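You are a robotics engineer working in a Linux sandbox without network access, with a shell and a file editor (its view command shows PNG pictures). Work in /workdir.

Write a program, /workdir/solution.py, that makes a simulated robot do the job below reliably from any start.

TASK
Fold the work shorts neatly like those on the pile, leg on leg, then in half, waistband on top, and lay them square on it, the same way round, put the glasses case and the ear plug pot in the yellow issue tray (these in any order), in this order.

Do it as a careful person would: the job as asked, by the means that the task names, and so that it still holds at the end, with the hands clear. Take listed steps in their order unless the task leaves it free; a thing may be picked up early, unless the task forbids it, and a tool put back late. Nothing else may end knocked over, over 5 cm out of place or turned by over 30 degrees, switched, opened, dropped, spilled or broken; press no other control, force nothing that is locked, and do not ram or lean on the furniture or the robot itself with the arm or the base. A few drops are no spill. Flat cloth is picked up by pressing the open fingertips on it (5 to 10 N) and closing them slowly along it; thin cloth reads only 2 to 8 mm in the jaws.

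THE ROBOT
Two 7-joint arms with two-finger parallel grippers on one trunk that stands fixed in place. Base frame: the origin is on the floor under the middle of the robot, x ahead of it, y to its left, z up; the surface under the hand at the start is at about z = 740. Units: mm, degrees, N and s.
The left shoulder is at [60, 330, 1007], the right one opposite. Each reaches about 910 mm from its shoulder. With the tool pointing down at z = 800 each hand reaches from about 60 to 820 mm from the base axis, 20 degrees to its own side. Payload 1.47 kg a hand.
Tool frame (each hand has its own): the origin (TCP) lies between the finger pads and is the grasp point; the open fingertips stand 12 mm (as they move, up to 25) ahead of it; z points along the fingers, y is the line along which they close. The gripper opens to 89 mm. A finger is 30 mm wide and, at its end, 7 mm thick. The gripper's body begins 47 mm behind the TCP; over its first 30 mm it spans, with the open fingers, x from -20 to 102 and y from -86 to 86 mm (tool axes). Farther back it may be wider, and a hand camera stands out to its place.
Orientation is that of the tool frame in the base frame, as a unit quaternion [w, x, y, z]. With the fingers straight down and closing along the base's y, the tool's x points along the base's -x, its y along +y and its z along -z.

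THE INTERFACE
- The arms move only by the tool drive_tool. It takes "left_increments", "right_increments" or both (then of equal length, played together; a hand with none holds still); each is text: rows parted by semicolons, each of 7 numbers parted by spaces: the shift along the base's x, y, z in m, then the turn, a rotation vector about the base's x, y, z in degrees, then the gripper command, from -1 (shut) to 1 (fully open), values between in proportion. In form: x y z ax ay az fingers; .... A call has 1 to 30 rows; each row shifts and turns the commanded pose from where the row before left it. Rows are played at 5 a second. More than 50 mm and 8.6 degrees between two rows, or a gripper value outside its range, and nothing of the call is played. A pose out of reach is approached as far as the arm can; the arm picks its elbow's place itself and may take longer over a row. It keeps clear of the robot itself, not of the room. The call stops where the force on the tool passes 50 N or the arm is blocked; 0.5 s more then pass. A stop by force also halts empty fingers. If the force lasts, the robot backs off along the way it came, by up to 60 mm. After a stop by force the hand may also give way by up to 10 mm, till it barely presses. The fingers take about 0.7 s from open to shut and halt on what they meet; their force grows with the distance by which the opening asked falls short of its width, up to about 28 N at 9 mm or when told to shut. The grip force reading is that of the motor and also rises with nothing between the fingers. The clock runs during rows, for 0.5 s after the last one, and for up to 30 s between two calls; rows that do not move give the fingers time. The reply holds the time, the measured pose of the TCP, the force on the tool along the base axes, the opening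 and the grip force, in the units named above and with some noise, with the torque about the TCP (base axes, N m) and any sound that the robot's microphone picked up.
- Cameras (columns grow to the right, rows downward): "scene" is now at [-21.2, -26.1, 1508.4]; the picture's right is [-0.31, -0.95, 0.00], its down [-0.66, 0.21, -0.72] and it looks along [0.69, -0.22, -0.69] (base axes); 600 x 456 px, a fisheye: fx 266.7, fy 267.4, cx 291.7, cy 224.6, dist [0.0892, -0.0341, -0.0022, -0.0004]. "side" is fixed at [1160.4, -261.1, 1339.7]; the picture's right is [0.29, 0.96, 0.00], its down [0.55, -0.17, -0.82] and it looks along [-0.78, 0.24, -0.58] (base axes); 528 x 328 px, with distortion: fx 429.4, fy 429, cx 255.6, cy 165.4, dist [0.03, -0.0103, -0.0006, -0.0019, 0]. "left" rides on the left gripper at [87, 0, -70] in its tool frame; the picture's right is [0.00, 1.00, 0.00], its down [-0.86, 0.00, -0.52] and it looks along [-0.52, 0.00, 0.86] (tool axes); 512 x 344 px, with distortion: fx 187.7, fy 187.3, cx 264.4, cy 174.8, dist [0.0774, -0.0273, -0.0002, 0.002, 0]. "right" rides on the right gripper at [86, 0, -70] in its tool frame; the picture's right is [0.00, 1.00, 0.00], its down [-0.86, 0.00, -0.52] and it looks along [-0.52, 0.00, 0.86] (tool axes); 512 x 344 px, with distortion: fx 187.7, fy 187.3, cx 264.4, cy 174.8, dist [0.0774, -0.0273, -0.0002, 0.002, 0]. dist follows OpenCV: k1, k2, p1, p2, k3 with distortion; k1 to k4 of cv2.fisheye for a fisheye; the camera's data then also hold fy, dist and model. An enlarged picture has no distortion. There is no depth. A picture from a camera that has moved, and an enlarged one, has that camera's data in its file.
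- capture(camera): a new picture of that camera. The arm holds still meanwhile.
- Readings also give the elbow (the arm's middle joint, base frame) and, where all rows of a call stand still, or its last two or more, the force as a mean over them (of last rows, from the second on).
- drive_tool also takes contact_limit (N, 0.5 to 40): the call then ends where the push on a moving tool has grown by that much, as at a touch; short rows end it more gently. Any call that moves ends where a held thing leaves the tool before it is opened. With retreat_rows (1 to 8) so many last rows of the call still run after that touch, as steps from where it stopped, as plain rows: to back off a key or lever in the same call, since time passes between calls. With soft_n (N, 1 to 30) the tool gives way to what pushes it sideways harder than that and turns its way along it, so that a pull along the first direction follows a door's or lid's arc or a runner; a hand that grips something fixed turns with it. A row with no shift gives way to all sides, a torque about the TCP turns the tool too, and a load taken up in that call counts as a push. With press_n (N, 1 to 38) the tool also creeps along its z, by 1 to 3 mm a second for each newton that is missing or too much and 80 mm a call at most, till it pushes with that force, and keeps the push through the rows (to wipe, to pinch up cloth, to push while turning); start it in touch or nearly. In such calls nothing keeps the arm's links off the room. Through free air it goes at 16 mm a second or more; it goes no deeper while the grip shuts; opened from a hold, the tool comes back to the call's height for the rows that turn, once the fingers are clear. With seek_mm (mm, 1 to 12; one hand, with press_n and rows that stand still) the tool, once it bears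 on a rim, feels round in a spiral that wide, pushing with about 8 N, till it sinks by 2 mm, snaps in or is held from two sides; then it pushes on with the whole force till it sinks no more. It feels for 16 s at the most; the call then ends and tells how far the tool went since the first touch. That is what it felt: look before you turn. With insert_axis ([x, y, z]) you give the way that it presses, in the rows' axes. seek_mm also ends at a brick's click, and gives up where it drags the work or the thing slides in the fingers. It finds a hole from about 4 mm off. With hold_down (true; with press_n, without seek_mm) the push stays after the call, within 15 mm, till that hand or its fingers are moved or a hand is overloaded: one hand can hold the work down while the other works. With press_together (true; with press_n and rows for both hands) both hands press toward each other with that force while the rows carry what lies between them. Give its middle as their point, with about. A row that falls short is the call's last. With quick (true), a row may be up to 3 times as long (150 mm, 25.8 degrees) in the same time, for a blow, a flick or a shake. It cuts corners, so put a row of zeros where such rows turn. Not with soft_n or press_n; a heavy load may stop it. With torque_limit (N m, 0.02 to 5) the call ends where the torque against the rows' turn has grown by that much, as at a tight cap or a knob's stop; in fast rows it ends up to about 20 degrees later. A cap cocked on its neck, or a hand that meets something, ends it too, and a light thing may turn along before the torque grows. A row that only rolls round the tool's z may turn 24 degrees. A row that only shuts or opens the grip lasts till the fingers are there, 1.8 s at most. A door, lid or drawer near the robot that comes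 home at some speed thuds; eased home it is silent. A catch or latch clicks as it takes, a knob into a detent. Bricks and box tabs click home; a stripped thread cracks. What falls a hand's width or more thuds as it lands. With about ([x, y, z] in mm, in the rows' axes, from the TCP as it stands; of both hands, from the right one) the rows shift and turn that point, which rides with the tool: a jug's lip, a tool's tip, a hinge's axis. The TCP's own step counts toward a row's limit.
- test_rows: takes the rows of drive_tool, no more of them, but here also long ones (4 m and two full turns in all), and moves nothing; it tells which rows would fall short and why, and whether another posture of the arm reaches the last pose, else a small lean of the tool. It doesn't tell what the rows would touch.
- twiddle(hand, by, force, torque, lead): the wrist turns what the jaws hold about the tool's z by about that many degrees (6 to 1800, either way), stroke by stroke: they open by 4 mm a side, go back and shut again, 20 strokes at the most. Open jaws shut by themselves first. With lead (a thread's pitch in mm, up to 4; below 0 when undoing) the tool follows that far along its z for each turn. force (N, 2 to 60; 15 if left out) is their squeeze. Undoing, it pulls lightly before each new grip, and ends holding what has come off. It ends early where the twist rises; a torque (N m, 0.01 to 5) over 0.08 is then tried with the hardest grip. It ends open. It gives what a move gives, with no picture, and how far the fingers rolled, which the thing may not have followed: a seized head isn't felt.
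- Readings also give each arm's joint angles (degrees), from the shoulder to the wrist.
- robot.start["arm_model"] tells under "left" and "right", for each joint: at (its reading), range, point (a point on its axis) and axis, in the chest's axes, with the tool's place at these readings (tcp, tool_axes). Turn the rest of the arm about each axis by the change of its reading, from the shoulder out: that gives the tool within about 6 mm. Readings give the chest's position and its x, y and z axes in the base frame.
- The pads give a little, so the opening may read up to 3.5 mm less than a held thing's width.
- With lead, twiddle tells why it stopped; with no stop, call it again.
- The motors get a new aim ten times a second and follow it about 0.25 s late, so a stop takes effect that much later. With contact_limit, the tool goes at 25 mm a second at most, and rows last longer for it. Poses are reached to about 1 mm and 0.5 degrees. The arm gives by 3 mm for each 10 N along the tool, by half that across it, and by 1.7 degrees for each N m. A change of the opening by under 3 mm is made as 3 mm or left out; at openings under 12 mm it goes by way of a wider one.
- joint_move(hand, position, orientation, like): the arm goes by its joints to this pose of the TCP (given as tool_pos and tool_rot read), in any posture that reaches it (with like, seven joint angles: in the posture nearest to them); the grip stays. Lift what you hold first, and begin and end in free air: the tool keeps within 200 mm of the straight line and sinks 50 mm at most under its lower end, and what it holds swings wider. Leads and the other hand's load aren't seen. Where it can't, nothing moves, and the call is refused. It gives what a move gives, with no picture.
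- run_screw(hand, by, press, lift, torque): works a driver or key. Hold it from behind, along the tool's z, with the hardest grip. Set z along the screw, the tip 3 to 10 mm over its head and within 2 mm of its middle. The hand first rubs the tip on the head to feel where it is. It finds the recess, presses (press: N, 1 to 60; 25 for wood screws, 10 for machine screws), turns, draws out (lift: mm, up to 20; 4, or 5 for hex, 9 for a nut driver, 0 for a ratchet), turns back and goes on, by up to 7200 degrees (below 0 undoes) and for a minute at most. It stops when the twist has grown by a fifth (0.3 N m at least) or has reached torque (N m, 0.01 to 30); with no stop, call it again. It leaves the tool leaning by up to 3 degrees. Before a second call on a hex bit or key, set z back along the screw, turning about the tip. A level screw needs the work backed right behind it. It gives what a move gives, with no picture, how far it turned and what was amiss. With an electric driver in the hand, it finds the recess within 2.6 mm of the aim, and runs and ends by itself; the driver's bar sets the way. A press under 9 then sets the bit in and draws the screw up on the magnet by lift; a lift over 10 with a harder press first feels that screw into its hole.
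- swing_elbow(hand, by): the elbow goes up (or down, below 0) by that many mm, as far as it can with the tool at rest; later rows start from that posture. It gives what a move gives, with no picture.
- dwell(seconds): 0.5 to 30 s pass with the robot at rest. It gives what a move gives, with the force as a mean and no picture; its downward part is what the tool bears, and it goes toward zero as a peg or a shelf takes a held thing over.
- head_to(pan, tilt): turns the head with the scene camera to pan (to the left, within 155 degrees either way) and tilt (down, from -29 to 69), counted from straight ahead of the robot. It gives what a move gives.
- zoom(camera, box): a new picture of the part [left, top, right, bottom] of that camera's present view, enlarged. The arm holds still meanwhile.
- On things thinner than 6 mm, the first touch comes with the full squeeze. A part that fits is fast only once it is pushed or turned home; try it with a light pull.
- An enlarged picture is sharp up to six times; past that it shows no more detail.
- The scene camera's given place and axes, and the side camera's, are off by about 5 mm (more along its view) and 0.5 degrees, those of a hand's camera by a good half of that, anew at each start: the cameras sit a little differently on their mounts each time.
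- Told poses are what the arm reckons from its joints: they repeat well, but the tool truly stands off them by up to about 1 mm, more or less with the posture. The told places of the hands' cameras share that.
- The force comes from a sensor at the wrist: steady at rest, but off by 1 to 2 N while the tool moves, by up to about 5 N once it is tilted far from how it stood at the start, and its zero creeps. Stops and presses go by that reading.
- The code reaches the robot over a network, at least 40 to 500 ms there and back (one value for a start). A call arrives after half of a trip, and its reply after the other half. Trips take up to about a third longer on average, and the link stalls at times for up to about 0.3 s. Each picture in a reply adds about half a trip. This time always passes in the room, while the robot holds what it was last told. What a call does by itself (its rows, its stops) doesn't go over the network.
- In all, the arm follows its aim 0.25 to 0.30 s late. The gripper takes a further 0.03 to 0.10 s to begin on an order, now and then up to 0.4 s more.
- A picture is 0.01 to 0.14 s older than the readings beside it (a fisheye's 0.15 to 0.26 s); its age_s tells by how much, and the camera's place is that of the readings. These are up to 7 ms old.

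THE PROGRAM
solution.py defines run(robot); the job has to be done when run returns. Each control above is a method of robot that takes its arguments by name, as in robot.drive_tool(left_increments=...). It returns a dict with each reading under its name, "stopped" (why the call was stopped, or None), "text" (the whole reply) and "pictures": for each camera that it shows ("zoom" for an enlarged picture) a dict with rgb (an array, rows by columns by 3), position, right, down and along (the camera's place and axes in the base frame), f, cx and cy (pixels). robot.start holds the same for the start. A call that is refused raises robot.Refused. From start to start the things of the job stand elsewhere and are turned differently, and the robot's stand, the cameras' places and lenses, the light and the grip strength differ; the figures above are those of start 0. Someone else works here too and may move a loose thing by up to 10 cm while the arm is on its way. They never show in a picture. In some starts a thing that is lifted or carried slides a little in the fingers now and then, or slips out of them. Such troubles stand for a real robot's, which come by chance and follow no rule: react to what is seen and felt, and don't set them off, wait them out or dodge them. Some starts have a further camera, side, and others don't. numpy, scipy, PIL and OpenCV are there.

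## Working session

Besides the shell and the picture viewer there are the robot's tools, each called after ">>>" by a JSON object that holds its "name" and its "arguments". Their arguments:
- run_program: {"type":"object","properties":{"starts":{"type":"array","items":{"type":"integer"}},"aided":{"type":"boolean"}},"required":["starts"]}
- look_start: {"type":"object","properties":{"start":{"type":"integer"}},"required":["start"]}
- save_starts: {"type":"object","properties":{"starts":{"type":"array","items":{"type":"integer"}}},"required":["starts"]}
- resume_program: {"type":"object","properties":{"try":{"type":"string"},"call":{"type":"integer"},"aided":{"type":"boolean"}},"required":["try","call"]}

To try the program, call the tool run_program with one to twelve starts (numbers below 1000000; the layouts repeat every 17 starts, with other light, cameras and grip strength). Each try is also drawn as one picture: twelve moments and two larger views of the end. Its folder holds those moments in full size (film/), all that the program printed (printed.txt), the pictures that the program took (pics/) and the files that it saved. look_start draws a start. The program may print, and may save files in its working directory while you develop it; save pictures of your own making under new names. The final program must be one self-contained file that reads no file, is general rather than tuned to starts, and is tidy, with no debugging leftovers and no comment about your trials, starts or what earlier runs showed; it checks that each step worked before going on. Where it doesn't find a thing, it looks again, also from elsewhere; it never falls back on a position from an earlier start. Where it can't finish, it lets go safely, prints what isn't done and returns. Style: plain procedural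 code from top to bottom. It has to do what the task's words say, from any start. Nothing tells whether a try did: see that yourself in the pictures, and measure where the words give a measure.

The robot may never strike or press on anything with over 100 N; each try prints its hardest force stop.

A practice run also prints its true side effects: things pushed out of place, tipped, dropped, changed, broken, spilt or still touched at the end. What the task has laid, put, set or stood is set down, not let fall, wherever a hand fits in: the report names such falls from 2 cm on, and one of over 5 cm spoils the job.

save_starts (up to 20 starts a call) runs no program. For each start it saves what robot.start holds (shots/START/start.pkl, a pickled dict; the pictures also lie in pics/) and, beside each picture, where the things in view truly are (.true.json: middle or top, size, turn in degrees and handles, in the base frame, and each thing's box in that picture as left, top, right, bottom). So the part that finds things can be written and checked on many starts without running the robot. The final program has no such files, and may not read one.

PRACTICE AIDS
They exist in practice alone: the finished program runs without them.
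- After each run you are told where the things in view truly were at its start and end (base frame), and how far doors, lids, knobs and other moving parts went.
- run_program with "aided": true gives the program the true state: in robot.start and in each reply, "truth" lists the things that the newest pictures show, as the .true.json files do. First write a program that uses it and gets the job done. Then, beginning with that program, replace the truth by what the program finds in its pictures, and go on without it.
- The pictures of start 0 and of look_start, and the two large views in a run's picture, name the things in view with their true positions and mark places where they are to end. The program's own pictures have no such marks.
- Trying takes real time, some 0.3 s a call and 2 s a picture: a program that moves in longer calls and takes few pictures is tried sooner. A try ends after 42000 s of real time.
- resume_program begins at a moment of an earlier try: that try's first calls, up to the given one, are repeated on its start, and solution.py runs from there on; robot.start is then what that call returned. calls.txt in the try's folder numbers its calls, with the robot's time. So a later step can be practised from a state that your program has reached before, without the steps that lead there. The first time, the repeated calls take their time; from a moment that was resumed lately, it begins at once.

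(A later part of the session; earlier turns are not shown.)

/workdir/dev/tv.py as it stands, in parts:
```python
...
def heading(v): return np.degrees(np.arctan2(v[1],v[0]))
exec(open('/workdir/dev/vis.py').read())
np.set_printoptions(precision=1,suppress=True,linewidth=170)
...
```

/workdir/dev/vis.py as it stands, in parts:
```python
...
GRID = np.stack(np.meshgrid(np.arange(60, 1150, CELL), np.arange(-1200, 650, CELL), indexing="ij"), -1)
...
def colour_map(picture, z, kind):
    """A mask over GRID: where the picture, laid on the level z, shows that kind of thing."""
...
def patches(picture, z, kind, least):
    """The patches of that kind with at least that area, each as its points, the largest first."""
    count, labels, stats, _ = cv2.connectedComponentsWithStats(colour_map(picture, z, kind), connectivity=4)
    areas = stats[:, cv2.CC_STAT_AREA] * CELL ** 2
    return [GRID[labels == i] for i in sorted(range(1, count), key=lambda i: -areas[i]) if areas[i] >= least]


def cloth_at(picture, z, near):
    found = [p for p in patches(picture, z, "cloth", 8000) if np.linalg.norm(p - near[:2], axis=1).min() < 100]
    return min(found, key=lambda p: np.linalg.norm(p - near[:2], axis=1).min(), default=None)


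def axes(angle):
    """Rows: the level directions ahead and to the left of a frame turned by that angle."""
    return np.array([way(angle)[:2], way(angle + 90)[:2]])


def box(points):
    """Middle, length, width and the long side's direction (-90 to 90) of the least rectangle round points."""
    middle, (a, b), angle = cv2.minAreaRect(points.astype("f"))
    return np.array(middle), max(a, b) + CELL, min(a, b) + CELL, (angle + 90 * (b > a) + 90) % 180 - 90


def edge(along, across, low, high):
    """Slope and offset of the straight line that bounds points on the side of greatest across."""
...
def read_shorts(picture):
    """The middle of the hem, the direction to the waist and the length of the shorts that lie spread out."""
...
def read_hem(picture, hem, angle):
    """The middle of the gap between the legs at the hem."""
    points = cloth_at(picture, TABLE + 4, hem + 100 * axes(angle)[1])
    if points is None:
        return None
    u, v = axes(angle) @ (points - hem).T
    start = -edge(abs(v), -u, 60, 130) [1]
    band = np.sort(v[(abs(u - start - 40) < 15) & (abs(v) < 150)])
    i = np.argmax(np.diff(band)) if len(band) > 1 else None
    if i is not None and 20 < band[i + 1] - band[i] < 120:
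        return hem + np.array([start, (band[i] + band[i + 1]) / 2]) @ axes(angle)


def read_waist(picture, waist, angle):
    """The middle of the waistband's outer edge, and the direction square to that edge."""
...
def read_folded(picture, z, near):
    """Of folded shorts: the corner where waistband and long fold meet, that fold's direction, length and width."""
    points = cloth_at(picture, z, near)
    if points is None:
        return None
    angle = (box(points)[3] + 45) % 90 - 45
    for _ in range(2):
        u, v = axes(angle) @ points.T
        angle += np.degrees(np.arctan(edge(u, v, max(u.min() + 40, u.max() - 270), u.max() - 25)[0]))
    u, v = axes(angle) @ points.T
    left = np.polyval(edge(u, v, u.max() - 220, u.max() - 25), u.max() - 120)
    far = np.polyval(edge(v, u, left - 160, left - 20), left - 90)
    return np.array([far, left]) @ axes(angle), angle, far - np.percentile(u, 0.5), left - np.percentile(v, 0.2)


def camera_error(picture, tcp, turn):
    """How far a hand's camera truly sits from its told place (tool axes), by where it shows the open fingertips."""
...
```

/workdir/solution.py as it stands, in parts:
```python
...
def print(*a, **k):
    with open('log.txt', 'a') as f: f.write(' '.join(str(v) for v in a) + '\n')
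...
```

```bash
cd /workdir; mkdir -p src; cat > src/1_move.py <<'E'
"""Fold the work shorts, lay them on the pile, then put the ear plug pot and the glasses case in the tray.

Base frame, mm and degrees. A pose is a pair: the TCP's place and a Rotation. A yaw of 180 has the
hand's camera straight ahead of its fingers. A lean is a level vector: where the fingers point, and by how much.
"""
import cv2
import numpy as np
from scipy.interpolate import CubicHermiteSpline
from scipy.spatial.transform import Rotation
from scipy.stats import theilslopes

L, R = "left", "right"
TABLE = 740.0
OPEN = 88.8
TIP = 25.0
SHOULDER = {L: np.array([60.0, 330.0, 1007.0]), R: np.array([60.0, -330.0, 1007.0])}
DOWN = Rotation.from_quat([0, 1, 0, 0])

readings = {}
opening = {L: OPEN, R: OPEN}
camera_shift = {L: np.zeros(3), R: np.zeros(3)}


class Failed(Exception):
    """A step can't be brought about."""


# ---------------------------------------------------------------- geometry

def way(angle):
    return np.array([np.cos(np.radians(angle)), np.sin(np.radians(angle))])


def heading(vector):
    return np.degrees(np.arctan2(vector[1], vector[0]))


def wrap(angle, period=360):
    return (angle + period / 2) % period - period / 2


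def axes(angle):
    """Rows: the directions ahead and to the left in a frame that is turned by that angle."""
    return np.array([way(angle), way(angle + 90)])


def at(point, z):
    return np.array([point[0], point[1], z], float)


def orientation(yaw, lean=(0, 0)):
    tilt = Rotation.from_rotvec(np.radians([lean[1], -lean[0], 0]))
    return tilt * Rotation.from_euler("z", yaw, degrees=True) * DOWN


def within_reach(hand, offset, point, yaw, lean, outward=None, reach=634):
    """The pose with the tool's point offset at point, leaned further outward until the wrist is in reach."""
    if outward is None:
        outward = heading(point - SHOULDER[hand])
    for more in range(90):
        total = np.array(lean, float) + more * way(outward)
        turn = orientation(yaw, total)
        tcp, z = point - turn.apply(offset), turn.apply([0, 0, 1])
        wrist = tcp - 247 * z - SHOULDER[hand]
        if np.hypot(wrist @ z, np.linalg.norm(np.cross(wrist, z)) - 76) < reach or np.linalg.norm(total) > 60:
            break
    return tcp, turn


def aim(hand, point, yaw, lean=(0, 0), **limits):
    """The pose that has the shut fingertips at point."""
    return within_reach(hand, [0, 0, TIP], np.array(point, float), yaw, lean, **limits)


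def view(hand, point, distance, yaw):
    """The pose from which the hand's camera looks down on point, clear of the fingers."""
    offset = np.array([87, 0, -70]) + distance * np.array([-0.284, 0, 0.959])
    return within_reach(hand, offset, np.array(point, float), yaw, -16 * way(yaw), reach=625)


# ---------------------------------------------------------------- moving

def keep(reply):
    readings.update(reply)
    return reply


def pose(hand):
    w, x, y, z = readings[hand + "_tool_rot"]
    return np.array(readings[hand + "_tool_pos"], float), Rotation.from_quat([x, y, z, w])


def tip(hand):
    tcp, turn = pose(hand)
    return tcp + turn.apply([0, 0, TIP])


def gap(hand):
    return readings[hand + "_finger_gap"]


def shifted(hand, *shift):
    tcp, turn = pose(hand)
    return tcp + shift, turn


def drive(robot, rows, **options):
    """Play each hand's rows of shift (mm), turn (degrees) and opening (mm)."""
    texts = {}
    for hand, table in rows.items():
        table = np.array(table, float) / [1000, 1000, 1000, 1, 1, 1, OPEN / 2] - [0, 0, 0, 0, 0, 0, 1]
        texts[hand + "_increments"] = "; ".join(" ".join("%.5f" % v for v in row) for row in table)
    return keep(robot.drive_tool(**texts, **options))


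def rows_through(paths, step):
    """Rows for each hand through its poses, in step with the other, and for each row the pose it is bound for."""
    rows, bound_for = {hand: [] for hand in paths}, []
    last = {hand: pose(hand) for hand in paths}
    for i in range(len(next(iter(paths.values())))):
        moves = {hand: (path[i][0] - last[hand][0], np.degrees((path[i][1] * last[hand][1].inv()).as_rotvec()))
                 for hand, path in paths.items()}
        count = 1 + int(max(max(np.linalg.norm(s) / step, np.linalg.norm(t) / 8) for s, t in moves.values()))
        for hand, (shift, turn) in moves.items():
            rows[hand] += [[*shift / count, *turn / count, opening[hand]]] * count
            last[hand] = paths[hand][i]
        bound_for += [i] * count
    return rows, bound_for


def follow(robot, paths, step=40, slack=25):
    """Move the hands through their poses. Where an arm is stopped or falls short, it goes on a few times."""
    setbacks = 0
    while setbacks < 4:
        rows, bound_for = rows_through(paths, step)
        ends = {hand: pose(hand)[0] + np.cumsum(np.array(table)[:30, :3], 0) for hand, table in rows.items()}
        reply = drive(robot, {hand: table[:30] for hand, table in rows.items()})
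        misses = sum(np.linalg.norm(ends[hand] - pose(hand)[0], axis=1) for hand in paths)
        if misses[-1] < 7 * len(paths):
            if len(bound_for) <= 30:
                return
            done = 29
        else:
            setbacks += 1
            done = int(np.argmin(misses))
        if reply["stopped"] and "left the tool" in reply["stopped"]:
            raise Slipped("what was held slipped out of the fingers")
        first = bound_for[min(done + 1, len(bound_for) - 1)]
        paths = {hand: path[first:] for hand, path in paths.items()}
    if any(np.linalg.norm(path[-1][0] - pose(hand)[0]) > slack for hand, path in paths.items()):
        raise Failed("an arm doesn't get where it has to go")


def travel(robot, hand, target):
    """Take an empty hand through free air, into the arm's plain elbow-up posture if there is a way to it."""
    tcp, turn = target
    x, y, z, w = turn.as_quat().tolist()
    swing = heading(tcp - SHOULDER[hand]) * (1 if hand == R else -1)
    try:
        keep(robot.joint_move(hand=hand, position=tcp.tolist(), orientation=[w, x, y, z],
                              like=[float(swing), 0, 0, 110, 0, 70, 0]))
    except robot.Refused:
        follow(robot, {hand: [target]}, slack=100)


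def touch(robot, hand, depth, force=3):
    """Lower the hand by up to that depth; tell whether it met something."""
    rows, _ = rows_through({hand: [shifted(hand, 0, 0, -depth)]}, 5)
    return bool(drive(robot, rows, contact_limit=force)["stopped"])


def set_fingers(robot, hands, mm, steps=1, **options):
    rows = {hand: [[0] * 6 + [v] for v in np.linspace(opening[hand], mm, steps + 1)[1:]] for hand in hands}
    opening.update({hand: mm for hand in hands})
    drive(robot, rows, **options)


def pinch(robot, spots, mm, force=7, hover=60):
    """Press the fingertips on the cloth at each hand's (point, yaw) and close them along it."""
    paths = {}
    for hand, (point, yaw) in spots.items():
        opening[hand] = mm
        outward = yaw + 180 * (way(yaw) @ (point - SHOULDER[hand][:2]) < 0)
        tcp, turn = aim(hand, at(point, TABLE + 5), yaw, outward=outward, reach=640)
        z = turn.apply([0, 0, 1])
        tcp = tcp + 12 * (mm / OPEN) ** 2.5 * z + [0, 0, 16 + 15 * np.linalg.norm(z[:2])]
        above = aim(hand, at(point, TABLE + 25 + hover), yaw, outward=outward, reach=640)
        paths[hand] = [above] * (hover > 0) + [(tcp, turn)] * 2
    follow(robot, paths, slack=8)
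    for hand in spots:
        if not touch(robot, hand, 35):
            raise Failed("the fingertips don't meet the bench")
    set_fingers(robot, spots, mm, press_n=force)
    set_fingers(robot, spots, 0, int(mm / 8), press_n=force)


E
sed -i 's/^# ---------------------------------------------------------------- geometry/class Slipped(Failed):\n    """What a hand held is gone."""\n\n\n&/' src/1_move.py
python3 - <<'E'
s=open('/workdir/dev/vis.py').read()
s=s.replace('way(angle)[:2]','way(angle)')
i=s.index('def axes(angle)'); j=s.index('def box(points)')
s=s[:i]+s[j:]
s=s.replace("""    points = cloth_at(picture, TABLE + 4, hem + 100 * axes(angle)[1])
    if points is None:
        return None
    u, v = axes(angle) @ (points - hem).T
    start = -edge(abs(v), -u, 60, 130) [1]
""","""    u, v = axes(angle) @ (GRID[colour_map(picture, TABLE + 4, "cloth") > 0] - hem).T
    near = abs(u) < 100
    start = -np.polyval(edge(abs(v[near]), -u[near], 60, 130), 80)
""")
s=s.replace("(angle + 90 * (b > a) + 90) % 180 - 90","wrap(angle + 90 * (b > a), 180)")
s=s.replace("(box(points)[3] + 45) % 90 - 45","wrap(box(points)[3], 90)")
s+='''

def snap(robot, camera):
    picture = dict(keep(robot.capture(camera=camera))["pictures"][camera])
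    if camera in camera_shift:
        picture["position"] = picture["position"] + pose(camera)[1].apply(camera_shift[camera])
    return picture


def look(robot, hand, point, distance, yaw, reader, what):
    """What reader makes of the hand's picture of point; failing that, of pictures from other places."""
    opening[hand] = OPEN
    for scale, swing in ((1, 0), (1.3, 20), (1.15, -20)):
        follow(robot, {hand: [view(hand, point, scale * distance, yaw + swing)]}, slack=150)
        try:
            found = reader(snap(robot, hand))
        except Failed:
            continue
        if found is not None:
            return found
    raise Failed("can't make out " + what)


'''
open('/workdir/src/2_see.py','w').write(s)
E
cat > src/3_shorts.py <<'E'
# ---------------------------------------------------------------- the shorts

PARK = {L: (np.array([250.0, 620.0, 1000.0]), orientation(235)),
        R: (np.array([200.0, -850.0, 1000.0]), orientation(105))}
HEAD_TURNS = ((-25, 52), (0, 58), (-45, 48))
TOW_LENGTH = 215.0
TOW_HEADING = 233.0


def find_shorts(robot):
    for hand in (R, L):
        opening[hand] = OPEN
        travel(robot, hand, PARK[hand])
    for pan, tilt in HEAD_TURNS:
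        keep(robot.head_to(pan=pan, tilt=tilt))
        picture = snap(robot, "scene")
        shorts = read_shorts(picture)
        if shorts is not None:
            return shorts
    raise Failed("can't find the shorts lying spread out")


def calibrate(robot, hand, point, yaw):
    """Find how the hand's camera sits, with the fingertips seen against the cloth."""
    travel(robot, hand, view(hand, at(point, TABLE), 230, yaw))
    set_fingers(robot, [hand], OPEN)
    error = camera_error(snap(robot, hand), *pose(hand))
    if error is not None:
        camera_shift[hand] = error
    note("camera", hand, error)  # dev


def find_pile(robot, hem, angle, length):
    """The height of the pile's top, and what read_folded tells of it."""
    def beside_shorts(picture):
        for points in patches(picture, TABLE + 20, "cloth", 40000):
            if axes(angle)[1] @ (points.mean(0) - hem) < -0.8 * length and box(points)[1] < 400:
                return points.mean(0)

    guess = hem + np.array([0.45, -1.05]) * length @ axes(angle)
    travel(robot, R, view(R, at(guess, TABLE), 450, 160))
    middle = look(robot, R, at(guess, TABLE), 450, 160, beside_shorts, "the pile")
    opening[R] = 0
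    spot = middle + [-60, 50]
    follow(robot, {R: [aim(R, at(spot, TABLE + 170), 150), aim(R, at(spot, TABLE + 110), 150)]})
    if not touch(robot, R, 110):
        raise Failed("can't feel the top of the pile")
    lean = np.linalg.norm(pose(R)[1].apply([0, 0, 1])[:2])
    top = tip(R)[2] - 12 * lean
    follow(robot, {R: [shifted(R, 0, 0, 40)]})
    return top, look(robot, R, at(middle, top), 400, 160, lambda p: read_folded(p, top, middle), "the pile's edges")


def take_middle_line(robot, hem, angle, length):
    """Take both inner hem corners in the left hand, and the middle of the waistband in the right."""
    ahead = way(angle)
    for _ in range(3):
        hem = look(robot, L, at(hem + 50 * ahead, TABLE), 250, 155 + angle,
                   lambda p: read_hem(p, hem, angle), "the gap between the legs")
        note("hem", hem)  # dev
        spot = {L: (hem + 28 * ahead, 180 + angle)}
        pinch(robot, spot, OPEN)
        drive(robot, {L: [[0, 0, 12, 0, 0, 0, 0]]})
        pinch(robot, spot, 60, hover=0)
        if gap(L) > 2.5:
            break
    else:
        raise Failed("can't pinch up the hem")
    held = tip(L)
    follow(robot, {L: [aim(L, held + [0, 5, 25], 180 + angle, (0, -30))]})

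    waist = hem + length * ahead
    for _ in range(3):
        waist, angle = look(robot, R, at(waist - 40 * ahead, TABLE), 280, 180 + angle,
                            lambda p: read_waist(p, waist, angle), "the waistband")
        note("waist", waist, angle)  # dev
        pinch(robot, {R: (waist - 26 * way(angle), 180 + angle)}, 45)
        if gap(R) > 2.5:
            return np.linalg.norm((tip(R) - held)[:2]) + 2
    raise Failed("can't pinch up the waistband")


def lay_leg_on_leg(robot, span, place):
    """Lift the middle line till the legs hang on each other, and lay them down to the left, the hem's grip at place."""
    def line(hem, angle, heights, leans):
        side = way(angle - 90)
        return (aim(L, at(hem, TABLE + heights[0]), 180 + angle, leans[0] * side),
                aim(R, at(hem + span * way(angle), TABLE + heights[1]), 180 + angle, leans[1] * side))

    def both(poses, step):
        follow(robot, dict(zip((L, R), zip(*poses))), step)

    angles = np.linspace(-25, 0, 9)
    strides = [41 * way(90 + a) for a in (angles[1:] + angles[:-1]) / 2]
    hems = place - np.cumsum([np.zeros(2)] + strides[::-1], 0)[::-1]
    hems[:, 0] -= hems[0, 0] - place[0]
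    heights = zip((264, 238, 217, 192, 162, 127, 90, 52, 16), (217, 197, 180, 160, 135, 106, 76, 45, 16))
    leans = zip((50, 45, 40, 35, 30, 30, 30, 30, 30), (0, 0, 0, 0, 5, 10, 15, 20, 25))
    descent = [line(*station) for station in zip(hems, angles, heights, leans)]

    start, angle = tip(L)[:2], heading(tip(R) - tip(L))
    both([line(start, angle, (90, 90), (30, 0)),
          line((start + hems[0]) / 2 + [0, 30], (angle - 25) / 2, (250, 215), (42, 0)),
          line(hems[0], -25, (284, 237), (50, 0))], 28)
    peek("side")  # dev
    both(descent + [line(place + [0, 8], 0, (16, 16), (30, 25))], 22)
    opening.update({L: 28, R: 28})
    follow(robot, {L: [pose(L), pose(L), shifted(L, 0, 35, 12), shifted(L, 0, 60, 90), shifted(L, 0, 70, 200)],
                   R: [pose(R), pose(R), shifted(R, -10, 30, 12), shifted(R, -40, 30, 90), shifted(R, -120, 0, 200)]}, 22)


def take_cross_line(robot, near, length, reach):
    """Check the first fold, and pinch both ends of the line that lies that reach short of the waistband."""
    def piece(picture):
        found = read_folded(picture, TABLE + 12, near)
        return found and (*found, cloth_at(picture, TABLE + 10, near))

    opening.update({L: OPEN, R: OPEN})
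    travel(robot, L, aim(L, [470, 250, 1000], 230))
    travel(robot, R, view(R, at(near, TABLE), 430, 110))
    corner, angle, long, wide, points = look(robot, R, at(near, TABLE), 430, 110, piece, "the folded legs")
    note("piece", corner, angle, long, wide, len(points) * 4)  # dev
    if abs(long - length) > 45 or not 0.54 * length < wide < 0.72 * length:
        raise Failed("the legs don't lie on each other")
    u, v = axes(angle) @ (points - corner).T
    right, left = np.percentile(v[abs(u + reach) < 25], [1, 99])
    ends = {L: corner + np.array([-reach, left - 26]) @ axes(angle),
            R: corner + np.array([-reach, right + 28]) @ axes(angle)}
    yaws = {L: 270 + angle, R: 90 + angle}
    follow(robot, {hand: [aim(hand, at(ends[hand], TABLE + 160), yaws[hand])] for hand in (L, R)})
    pinch(robot, {hand: (ends[hand], yaws[hand]) for hand in (L, R)}, V.get("cgap", 80), V.get("cn", 9))
    if min(gap(L), gap(R)) < 4:
        raise Failed("can't pinch up the legs")
    peek(L, R)  # dev


def lay_in_half(robot, x_end):
    """Lift the cross line, and lay it down toward the robot so that the waist comes to lie on the legs."""
    span = np.linalg.norm((tip(L) - tip(R))[:2])
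    middle, angle = (tip(L) + tip(R))[:2] / 2, heading(tip(L) - tip(R)) - 90

    def both(stations, step):
        paths = {hand: [aim(hand, at(np.array([x, middle[1]]) + side * span / 2 * way(a + 90), TABLE + z),
                            180 + 90 * side + a, lean * way(a)) for x, z, a, lean in stations]
                 for hand, side in ((L, 1), (R, -1))}
        follow(robot, paths, step)

    both([(middle[0], 70, angle, 0)], 20)
    peek(L, R)  # dev
    both([(middle[0] + 60, 200, angle / 2, 5), (x_end + 270, 255, 0, 15)], 25)
    peek("side", L, R)  # dev
    heights = (228, 205, 182, 155, 122, 86, 50, 20)
    both([(x_end + 270 * (7 - i) / 8, z, 0, 20) for i, z in enumerate(heights)], 20)
    opening[L] = 34
    follow(robot, {L: [pose(L), pose(L), shifted(L, -45, 5, 10), shifted(L, -60, 30, 90), shifted(L, -20, 60, 200)]}, 20)


def tow_path(hitch, start, goal, end):
    """Places and headings of the held corner that bring the trailing cloth from heading start to end, at goal."""
    first, last = hitch - TOW_LENGTH * way(start), goal - (TOW_LENGTH + 40) * way(end)
    distance, off = np.linalg.norm(last - first), heading(last - first) % 360 + 5
    curve = CubicHermiteSpline([0, 1], [first, last], [distance * way(off), 0.8 * distance * way(end)])
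    axle = [(first, a) for a in np.linspace(start, off, 5)[1:-1]]
    axle += [(curve(s), heading(curve(s, 1)) % 360) for s in np.linspace(0, 1, 16)]
    return [(p + TOW_LENGTH * way(a), a) for p, a in axle] + [(goal, end)]


def tow_onto_pile(robot, top, pile):
    """Draw the packet by the corner that the right hand holds onto the pile, and let go."""
    pile_corner, pile_angle, pile_long, pile_wide = pile
    hitch = tip(R)[:2]
    middle = hitch + [110, 110]
    opening[L] = OPEN
    travel(robot, L, view(L, at(middle, TABLE), 380, 135))
    corner, angle, long, wide = look(robot, L, at(middle, TABLE), 380, 135,
                                     lambda p: read_folded(p, TABLE + 20, middle), "the packet")
    note("packet", corner, angle, long, wide, "hitch", hitch)  # dev
    peek("side")  # dev
    grip = axes(angle) @ (hitch - corner) + [(long - pile_long) / 2, (wide - pile_wide) / 4]
    goal = pile_corner + grip @ axes(pile_angle)
    note("goal", goal, pile_angle)  # dev
    path = []
    for point, course in tow_path(hitch, TOW_HEADING + angle, goal, TOW_HEADING + pile_angle):
        across = axes(pile_angle)[1] @ (point - pile_corner)
        z = np.interp(across, [-190, -90, 40, 160], [top + 20, top + 33, top + 33, TABLE + 25])
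        turn = course - TOW_HEADING
        path.append(aim(R, at(point, z), 90 + turn, 20 * way(turn)))
    for i in range(0, len(path), 2):
        follow(robot, {R: path[i:i + 2]}, 20)
        if i in (8, 12, 14, 16, 18):  # dev
            follow(robot, {L: [view(L, at(pile_corner + [30, 60], TABLE), 450, 135)]}, slack=999); peek(L)  # dev
    opening[R] = 34
    back = -way(pile_angle)
    follow(robot, {R: [pose(R), pose(R), shifted(R, *45 * back, 10), shifted(R, *60 * back, 90)]}, 20)
    travel(robot, L, aim(L, [470, 200, 1050], 170))
    middle = pile_corner - np.array([pile_long, pile_wide]) / 2 @ axes(pile_angle)
    found = look(robot, R, at(middle, top), 400, 160, lambda p: read_folded(p, top + 12, middle), "the pile")
    note("final", axes(pile_angle) @ (found[0] - pile_corner), found[1] - pile_angle, found[2:])  # dev
    slide_test(robot, middle, top)  # dev


def fold_shorts(robot):
    hem, angle, length = find_shorts(robot)
    note("shorts", hem, angle, length)  # dev
    calibrate(robot, R, hem + np.array([0.8, -0.1]) * length @ axes(angle), 180 + angle)
    top, pile = find_pile(robot, hem, angle, length)
    note("pile", top, pile)  # dev
    travel(robot, R, aim(R, at(hem + [330, -330], 1000), 165))
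    calibrate(robot, L, hem + np.array([0.65, 0.15]) * length @ axes(angle), 160 + angle)
    span = take_middle_line(robot, hem, angle, length)
    place = np.array([max(hem[0] - 10, 300), min(hem[1] + 255, -40)])
    lay_leg_on_leg(robot, span, place)
    take_cross_line(robot, place + [span / 2, -110], span + 54, pile[2] - 12)
    lay_in_half(robot, 520)
    tow_onto_pile(robot, top, pile)
    travel(robot, R, PARK[R])


E
cat > src/4_things.py <<'E'
# ---------------------------------------------------------------- the small things

# kind: name, height, and the bounds of length and width in a picture
THINGS = {"tray": ("the yellow tray", 40, (160, 240), (115, 185)),
          "pot": ("the ear plug pot", 33, (24, 70), (22, 55)),
          "case": ("the glasses case", 30, (110, 185), (35, 85))}
# where a thing is to stand in the tray: along it and across it, from its middle
BERTHS = {"pot": (42, 32), "case": (0, -20)}


def read_thing(picture, kind):
    """Middle, length, width and direction of the thing, or None."""
    _, height, lengths, widths = THINGS[kind]
    for points in patches(picture, TABLE + height, kind, 400):
        found = box(points)
        if lengths[0] < found[1] < lengths[1] and widths[0] < found[2] < widths[1]:
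            return found


def locate(robot, kind, near=None):
    """Measure the thing from above with the left camera; if it isn't seen near there, find it from the head first."""
    name, height = THINGS[kind][:2]

    def from_above(point):
        yaw = 180 + np.clip(heading(point - SHOULDER[L][:2]), -45, 45)
        return look(robot, L, at(point, TABLE + height), 280, yaw, lambda p: read_thing(p, kind), name)

    if near is not None:
        try:
            return from_above(near)
        except Failed:
            pass
    travel(robot, L, PARK[L])
    for pan, tilt in ((10, 58), (35, 52), (-15, 52)):
        keep(robot.head_to(pan=pan, tilt=tilt))
        found = read_thing(snap(robot, "scene"), kind)
        if found is not None:
            return from_above(found[0])
    return from_above(np.array([450.0, 200.0]))


def grip_yaw(kind, thing, others):
    """The yaw that grips the case across, or the pot with the fingers farthest from other things."""
    outward = 180 + heading(thing[0] - SHOULDER[L][:2])
    if kind == "case":
        return outward + wrap(thing[3] - outward, 180)

    def room(yaw):
        fingers = thing[0] + np.outer([-40, 40], way(yaw + 90))
        gaps = [np.linalg.norm(np.maximum(abs((fingers - middle) @ axes(angle).T) - [long / 2, wide / 2], 0), axis=1)
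                for middle, long, wide, angle in others]
        return min(np.min(gaps), 35) - 0.02 * abs(yaw - outward)

    return max(outward + np.arange(-90, 91, 10), key=room)


def pick(robot, kind, thing, others):
    """Grip the thing; return the yaw of the grip, or None if it isn't there any more."""
    yaw, width = grip_yaw(kind, thing, others), min(thing[2], 52)
    opening[L] = OPEN
    follow(robot, {L: [aim(L, at(thing[0], TABLE + 130), yaw), aim(L, at(thing[0], TABLE + 75), yaw)]})
    again = read_thing(snap(robot, L), kind)
    note("again", again)  # dev
    if again is not None and np.linalg.norm(again[0] - thing[0]) > 18:
        return None
    opening[L] = width + 24
    follow(robot, {L: [aim(L, at(thing[0], TABLE + 42), yaw)] * 2})
    if not touch(robot, L, 39, 6) or tip(L)[2] < TABLE + 10:
        set_fingers(robot, [L], width - 12, 4)
        if width - 9 < gap(L) < width + 6:
            return yaw
        set_fingers(robot, [L], width + 24)
    follow(robot, {L: [shifted(L, 0, 0, 80)]})


def set_down(robot, depth=60):
    """Lower what the left hand holds till it stands, let go and rise."""
    touch(robot, L, depth)
    set_fingers(robot, [L], min(gap(L) + 10, OPEN), 2)
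    follow(robot, {L: [pose(L), shifted(L, 0, 0, 90)]}, 20)


def put_in_tray(robot, kind):
    name = THINGS[kind][0]
    tray = thing = None
    for _ in range(6):
        tray = locate(robot, "tray", tray and tray[0])
        others = [tray] + ([locate(robot, "case")] if kind == "pot" and thing is None else [])
        thing = locate(robot, kind, thing and thing[0])
        note("found", kind, thing, "tray", tray)  # dev
        if np.all(abs(axes(tray[3]) @ (thing[0] - tray[0])) < [tray[1] / 2 - 20, tray[2] / 2 - 20]):
            return
        yaw = pick(robot, kind, thing, others)
        if yaw is None:
            continue
        berth = tray[0] + np.array(BERTHS[kind]) @ axes(tray[3])
        end_yaw = yaw + wrap(tray[3] + 90 * (kind == "pot") - yaw, 180)
        z = tip(L)[2] + THINGS["tray"][1] + 18
        try:
            follow(robot, {L: [aim(L, at(thing[0], z), yaw), aim(L, at(berth, z), end_yaw)]}, 25)
            peek(L)  # dev
            follow(robot, {L: [aim(L, at(berth, z - 15), end_yaw)]})
            set_down(robot)
            thing = (berth,)
        except Slipped:
            follow(robot, {L: [shifted(L, 0, 0, 60)]})
    raise Failed("can't get " + name + " into the tray")


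# ---------------------------------------------------------------- the job

def let_go(robot):
    """Set down whatever the hands hold, and take them up."""
    for hand in (L, R):
        try:
            if opening[hand] < gap(hand) - 1:
                for _ in range(3):
                    if touch(robot, hand, 120):
                        break
            set_fingers(robot, [hand], min(gap(hand) + 25, OPEN), 2)
            follow(robot, {hand: [shifted(hand, 0, 0, max(0, TABLE + 180 - tip(hand)[2]))]}, slack=200)
        except (Failed, robot.Refused):
            continue


def run(robot):
    keep(robot.start)
    steps = [("the shorts, folded and laid on the pile", lambda: fold_shorts(robot)),
             ("the ear plug pot in the tray", lambda: put_in_tray(robot, "pot")),
             ("the glasses case in the tray", lambda: put_in_tray(robot, "case"))]
    steps = choose(robot, steps)  # dev
    for i, (_, step) in enumerate(steps):
        try:
            step()
        except (Failed, robot.Refused) as reason:
            let_go(robot)
            print("Stopped: %s. Not done: %s." % (reason, "; ".join(name for name, _ in steps[i:])))
            return
    print("Done: the shorts lie folded on the pile, and the pot and the case are in the tray.")
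E
cat > src/dev.py <<'E'

# ================================================================ dev wrapper
import traceback
np.set_printoptions(precision=1, suppress=True, linewidth=200)
V = {}
_D = {}
def _f(v):
    if isinstance(v, (tuple, list)): return "(" + " ".join(_f(a) for a in v) + ")"
    if isinstance(v, (float, np.floating)): return "%.1f" % v
    return str(v)
def note(*a):
    with open("log.txt", "a") as f: f.write("# " + " ".join(_f(v) for v in a) + "\n")
def peek(*cams):
    for c in cams:
        try: _D["robot"].capture(camera=c)
        except _D["robot"].Refused: pass
class Proxy:
    def __init__(s, r): s.r = r; s.start = r.start; s.Refused = r.Refused; s.n = 0; s.last = ""
    def __getattr__(s, name):
        def call(**kw):
            import sys
            who = [f.name for f in traceback.extract_stack()[-7:-1] if f.name not in ("drive", "<lambda>", "run", "_run", "<module>")]
            try: r = getattr(s.r, name)(**kw)
            except s.Refused as e:
                note("REFUSED", name, e); raise
            s.n += 1
            hs = [h for h in (L, R) if h + "_increments" in kw or kw.get("hand") == h]
            t = "%3d %6.1f %s %s" % (s.n, r["t"], "/".join(who[-2:]), kw.get("camera", ""))
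            for h in hs:
                w, x, y, z = r[h + "_tool_rot"]; Q = Rotation.from_quat([x, y, z, w]); zz = Q.apply([0, 0, 1])
                t += " | %s %s ln%d F%s g%.1f j%s" % (h[0].upper(), np.rint(r[h + "_tool_pos"] + 25 * zz).astype(int).tolist(), np.degrees(np.arccos(-zz[2])), np.rint(r[h + "_contact_force"]).astype(int).tolist(), r[h + "_finger_gap"], np.rint(r[h + "_joint angles"]).astype(int).tolist())
            if r.get("stopped") and "contact_limit" not in kw: t += " STOP " + r["stopped"][:110]
            t = t.replace(", ", ",")
            for a in r.get("truth") or []:
                _D[a["name"]] = a
                if a["name"] == "blue work shorts":
                    o = ("      own %s neck %s c %s top %s" % (a["own_corners"], a["neck"], a["centre"], a["top_z"])).replace(".0", "").replace(", ", ",")
                    if o != s.last: t += "\n" + o; s.last = o
            with open("log.txt", "a") as f: f.write(t + "\n")
            return r
        return call
def slide_test(robot, middle, top):
    if not V.get("slide"): return
    yaw = 180 + heading(middle - SHOULDER[R][:2]); P = middle + [-30, 20]
    opening[R] = OPEN
    follow(robot, {R: [aim(R, at(P, top + 90), yaw), aim(R, at(P, top + 35), yaw)]})
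    touch(robot, R, 50, 2)
    set_fingers(robot, [R], OPEN, press_n=V["slide"])
    note("slide 20,-0")
    drive(robot, {R: [[-2.5, 0, 0, 0, 0, 0, OPEN]] * 8}, press_n=V["slide"])
    note("turn 8")
    drive(robot, {R: [[0, 0, 0, 0, 0, 1, OPEN]] * 8}, press_n=V["slide"])
    follow(robot, {R: [shifted(R, 0, 0, 50)]})
    look(robot, R, at(middle, top), 400, 160, lambda p: 1, "")
_run = run
def run(robot):
    _D["robot"] = p = Proxy(robot)
    try: _run(p)
    except Exception:
        note(traceback.format_exc()); raise
E
cat > src/choose.py <<'E'
def choose(robot, steps):
    def test():
        for h in (R, L): travel(robot, h, PARK[h])
        hem, angle, length = find_shorts(robot)
        calibrate(robot, R, hem + np.array([0.8, -0.1]) * length @ axes(angle), 180 + angle)
        top, pile = find_pile(robot, hem, angle, length); note("pile", top, pile)
        travel(robot, R, aim(R, at(hem + [330, -330], 1000), 165))
        calibrate(robot, L, hem + np.array([0.65, 0.15]) * length @ axes(angle), 160 + angle)
        note("hem", look(robot, L, at(hem + [50, 0], TABLE), 250, 155 + angle, lambda p: read_hem(p, hem, angle), "the gap between the legs"))
        if hem[0] < 270 and hem[1] > -200:
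            travel(robot, L, aim(L, [790, -30, 900], 200)); travel(robot, R, aim(R, [770, -330, 900], 160))
            pinch(robot, {L: (np.array([780., 0]), 180), R: (np.array([780., -330]), 180)}, 60)
            follow(robot, {h: [shifted(h, -50, 0, 100)] for h in (L, R)})
        travel(robot, R, PARK[R])
    return [("test", test)] + steps[1:]
E
cat > build.sh <<'E'
#!/bin/bash
# build.sh dev|final
cd /workdir
if [ "$1" = final ]; then cat src/1_move.py src/2_see.py src/3_shorts.py src/4_things.py | grep -v '# dev$' > solution.py
else cat src/1_move.py src/2_see.py src/3_shorts.py src/4_things.py src/dev.py src/choose.py > solution.py; fi
python3 -m py_compile solution.py && wc -l solution.py
E
chmod +x build.sh; ./build.sh dev
```

```text
819 solution.py
```

>>> {"name": "run_program", "arguments": {"starts": [1,12,6,5,13], "aided": true}}

```text
start 1: the program crashed; ended at 12 s after 6 calls; force stops 0; side effects: none; picture: runs/012_start1/film.png
truly, at the start (base frame, mm): blue work shorts middle [488.0, -155.0, 743.0], its own corners (two of the hem, then the upper outer ends) [[250.0, 162.0, 747.0], [250.0, -472.0, 746.0], [729.0, -353.0, 747.0], [729.0, 39.0, 751.0]], the middle of its top edge [730.0, -155.0, 742.0], 100% lying open; glasses case middle [344.0, 396.0, 756.0], turned 7.0 degrees; yellow issue tray top [540.0, 265.0, 744.0], turned 0.0 degrees; ear plug pot middle [352.0, 194.0, 756.0], turned 43.0 degrees; issue tray middle [540.0, 265.0, 760.0], turned 0.0 degrees
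truly, at the end (base frame, mm): blue work shorts middle [488.0, -155.0, 743.0], its own corners (two of the hem, then the upper outer ends) [[250.0, 162.0, 747.0], [250.0, -472.0, 746.0], [729.0, -353.0, 747.0], [729.0, 39.0, 751.0]], the middle of its top edge [730.0, -155.0, 742.0], 100% lying open; glasses case middle [344.0, 396.0, 756.0], turned 7.0 degrees; yellow issue tray top [540.0, 265.0, 744.0], turned 0.0 degrees; ear plug pot middle [352.0, 194.0, 756.0], turned 43.0 degrees; folded work shorts middle [460.0, -652.0, 764.0], turned -86.0 degrees; folded work shorts middle [443.0, -664.0, 748.0], turned -88.0 degrees
Traceback (most recent call last):
  File "solution.py", line 802, in run
    try: _run(p)
         ~~~~^^^
  File "solution.py", line 739, in run
    step()
    ~~~~^^
  File "solution.py", line 808, in test
    hem, angle, length = find_shorts(robot)
                         ~~~~~~~~~~~^^^^^^^
  File "solution.py", line 403, in find_shorts
    picture = snap(robot, "scene")
  File "solution.py", line 368, in snap
    picture = dict(keep(robot.capture(camera=camera))["pictures"][camera])
                        ~~~~~~~~~~~~~^^^^^^^^^^^^^^^
  File "solution.py", line 772, in call
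    t = "%3d %6.1f %s %s" % (s.n, r["t"], "/".join(who[-2:]), kw.get("camera", ""))
                                  ~^^^^^
KeyError: 't'

start 12: the program crashed; ended at 11 s after 6 calls; force stops 0; side effects: none; picture: runs/012_start12/film.png
truly, at the start (base frame, mm): blue work shorts middle [638.0, -355.0, 743.0], its own corners (two of the hem, then the upper outer ends) [[400.0, -38.0, 747.0], [400.0, -672.0, 746.0], [879.0, -553.0, 747.0], [879.0, -161.0, 751.0]], the middle of its top edge [880.0, -355.0, 742.0], 100% lying open; glasses case middle [476.0, 131.0, 756.0], turned -34.0 degrees; yellow issue tray top [690.0, 65.0, 744.0], turned 0.0 degrees; ear plug pot middle [389.0, 11.0, 756.0], turned 172.0 degrees; issue tray middle [690.0, 65.0, 760.0], turned 0.0 degrees
truly, at the end (base frame, mm): blue work shorts middle [638.0, -355.0, 743.0], its own corners (two of the hem, then the upper outer ends) [[400.0, -38.0, 747.0], [400.0, -672.0, 746.0], [879.0, -553.0, 747.0], [879.0, -161.0, 751.0]], the middle of its top edge [880.0, -355.0, 742.0], 100% lying open; glasses case middle [476.0, 131.0, 756.0], turned -34.0 degrees; yellow issue tray top [690.0, 65.0, 744.0], turned 0.0 degrees; ear plug pot middle [389.0, 11.0, 756.0], turned 172.0 degrees
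Traceback (most recent call last):
  File "solution.py", line 802, in run
    try: _run(p)
         ~~~~^^^
  File "solution.py", line 739, in run
    step()
    ~~~~^^
  File "solution.py", line 808, in test
    hem, angle, length = find_shorts(robot)
                         ~~~~~~~~~~~^^^^^^^
  File "solution.py", line 403, in find_shorts
    picture = snap(robot, "scene")
  File "solution.py", line 368, in snap
    picture = dict(keep(robot.capture(camera=camera))["pictures"][camera])
                        ~~~~~~~~~~~~~^^^^^^^^^^^^^^^
  File "solution.py", line 772, in call
    t = "%3d %6.1f %s %s" % (s.n, r["t"], "/".join(who[-2:]), kw.get("camera", ""))
                                  ~^^^^^
KeyError: 't'

start 6: the program crashed; ended at 10 s after 6 calls; force stops 0; side effects: none; picture: runs/012_start6/film.png
truly, at the start (base frame, mm): blue work shorts middle [488.0, -355.0, 743.0], its own corners (two of the hem, then the upper outer ends) [[250.0, -38.0, 747.0], [250.0, -672.0, 746.0], [729.0, -553.0, 747.0], [729.0, -161.0, 751.0]], the middle of its top edge [730.0, -355.0, 742.0], 100% lying open; glasses case middle [314.0, 134.0, 756.0], turned -126.0 degrees; yellow issue tray top [540.0, 65.0, 744.0], turned 0.0 degrees; ear plug pot middle [331.0, 26.0, 756.0], turned -150.0 degrees; issue tray middle [540.0, 65.0, 760.0], turned 0.0 degrees
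truly, at the end (base frame, mm): blue work shorts middle [488.0, -355.0, 743.0], its own corners (two of the hem, then the upper outer ends) [[250.0, -38.0, 747.0], [250.0, -672.0, 746.0], [729.0, -553.0, 747.0], [729.0, -161.0, 751.0]], the middle of its top edge [730.0, -355.0, 742.0], 100% lying open; glasses case middle [314.0, 134.0, 756.0], turned -126.0 degrees; yellow issue tray top [540.0, 65.0, 744.0], turned 0.0 degrees; ear plug pot middle [331.0, 26.0, 756.0], turned -150.0 degrees; folded work shorts middle [504.0, -871.0, 764.0], turned -96.0 degrees; folded work shorts middle [485.0, -876.0, 748.0], turned -98.0 degrees
Traceback (most recent call last):
  File "solution.py", line 802, in run
    try: _run(p)
         ~~~~^^^
  File "solution.py", line 739, in run
    step()
    ~~~~^^
  File "solution.py", line 808, in test
    hem, angle, length = find_shorts(robot)
                         ~~~~~~~~~~~^^^^^^^
  File "solution.py", line 403, in find_shorts
    picture = snap(robot, "scene")
  File "solution.py", line 368, in snap
    picture = dict(keep(robot.capture(camera=camera))["pictures"][camera])
                        ~~~~~~~~~~~~~^^^^^^^^^^^^^^^
  File "solution.py", line 772, in call
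    t = "%3d %6.1f %s %s" % (s.n, r["t"], "/".join(who[-2:]), kw.get("camera", ""))
                                  ~^^^^^
KeyError: 't'

start 5: the program crashed; ended at 11 s after 6 calls; force stops 0; side effects: none; picture: runs/012_start5/film.png
truly, at the start (base frame, mm): blue work shorts middle [538.0, -305.0, 743.0], its own corners (two of the hem, then the upper outer ends) [[300.0, 12.0, 747.0], [300.0, -622.0, 746.0], [780.0, -503.0, 747.0], [779.0, -110.0, 751.0]], the middle of its top edge [780.0, -305.0, 742.0], 100% lying open; glasses case middle [422.0, 237.0, 756.0], turned -153.0 degrees; yellow issue tray top [590.0, 115.0, 744.0], turned 0.0 degrees; ear plug pot middle [439.0, 43.0, 756.0], turned -63.0 degrees; issue tray middle [590.0, 115.0, 760.0], turned 0.0 degrees
truly, at the end (base frame, mm): blue work shorts middle [538.0, -305.0, 743.0], its own corners (two of the hem, then the upper outer ends) [[300.0, 12.0, 747.0], [300.0, -622.0, 746.0], [780.0, -503.0, 747.0], [779.0, -110.0, 751.0]], the middle of its top edge [780.0, -305.0, 742.0], 100% lying open; glasses case middle [422.0, 237.0, 756.0], turned -153.0 degrees; yellow issue tray top [590.0, 115.0, 744.0], turned 0.0 degrees; ear plug pot middle [439.0, 43.0, 756.0], turned -63.0 degrees; folded work shorts middle [564.0, -814.0, 764.0], turned -86.0 degrees; folded work shorts middle [546.0, -827.0, 748.0], turned -89.0 degrees
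Traceback (most recent call last):
  File "solution.py", line 802, in run
    try: _run(p)
         ~~~~^^^
  File "solution.py", line 739, in run
    step()
    ~~~~^^
  File "solution.py", line 808, in test
    hem, angle, length = find_shorts(robot)
                         ~~~~~~~~~~~^^^^^^^
  File "solution.py", line 403, in find_shorts
    picture = snap(robot, "scene")
  File "solution.py", line 368, in snap
    picture = dict(keep(robot.capture(camera=camera))["pictures"][camera])
                        ~~~~~~~~~~~~~^^^^^^^^^^^^^^^
  File "solution.py", line 772, in call
    t = "%3d %6.1f %s %s" % (s.n, r["t"], "/".join(who[-2:]), kw.get("camera", ""))
                                  ~^^^^^
KeyError: 't'

start 13: the program crashed; ended at 12 s after 6 calls; force stops 0; side effects: none; picture: runs/012_start13/film.png
truly, at the start (base frame, mm): blue work shorts middle [588.0, -305.0, 743.0], its own corners (two of the hem, then the upper outer ends) [[350.0, 12.0, 747.0], [350.0, -622.0, 746.0], [829.0, -503.0, 747.0], [829.0, -111.0, 751.0]], the middle of its top edge [830.0, -305.0, 742.0], 100% lying open; glasses case middle [398.0, 236.0, 756.0], turned 175.0 degrees; yellow issue tray top [640.0, 115.0, 744.0], turned 0.0 degrees; ear plug pot middle [351.0, 86.0, 756.0], turned 24.0 degrees; issue tray middle [640.0, 115.0, 760.0], turned 0.0 degrees
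truly, at the end (base frame, mm): blue work shorts middle [588.0, -305.0, 743.0], its own corners (two of the hem, then the upper outer ends) [[350.0, 12.0, 747.0], [350.0, -622.0, 746.0], [829.0, -503.0, 747.0], [829.0, -111.0, 751.0]], the middle of its top edge [830.0, -305.0, 742.0], 100% lying open; glasses case middle [398.0, 236.0, 756.0], turned 175.0 degrees; yellow issue tray top [640.0, 115.0, 744.0], turned 0.0 degrees; ear plug pot middle [351.0, 86.0, 756.0], turned 24.0 degrees; folded work shorts middle [577.0, -823.0, 764.0], turned -85.0 degrees; folded work shorts middle [560.0, -835.0, 748.0], turned -88.0 degrees
Traceback (most recent call last):
  File "solution.py", line 802, in run
    try: _run(p)
         ~~~~^^^
  File "solution.py", line 739, in run
    step()
    ~~~~^^
  File "solution.py", line 808, in test
    hem, angle, length = find_shorts(robot)
                         ~~~~~~~~~~~^^^^^^^
  File "solution.py", line 403, in find_shorts
    picture = snap(robot, "scene")
  File "solution.py", line 368, in snap
    picture = dict(keep(robot.capture(camera=camera))["pictures"][camera])
                        ~~~~~~~~~~~~~^^^^^^^^^^^^^^^
  File "solution.py", line 772, in call
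    t = "%3d %6.1f %s %s" % (s.n, r["t"], "/".join(who[-2:]), kw.get("camera", ""))
                                  ~^^^^^
KeyError: 't'
```

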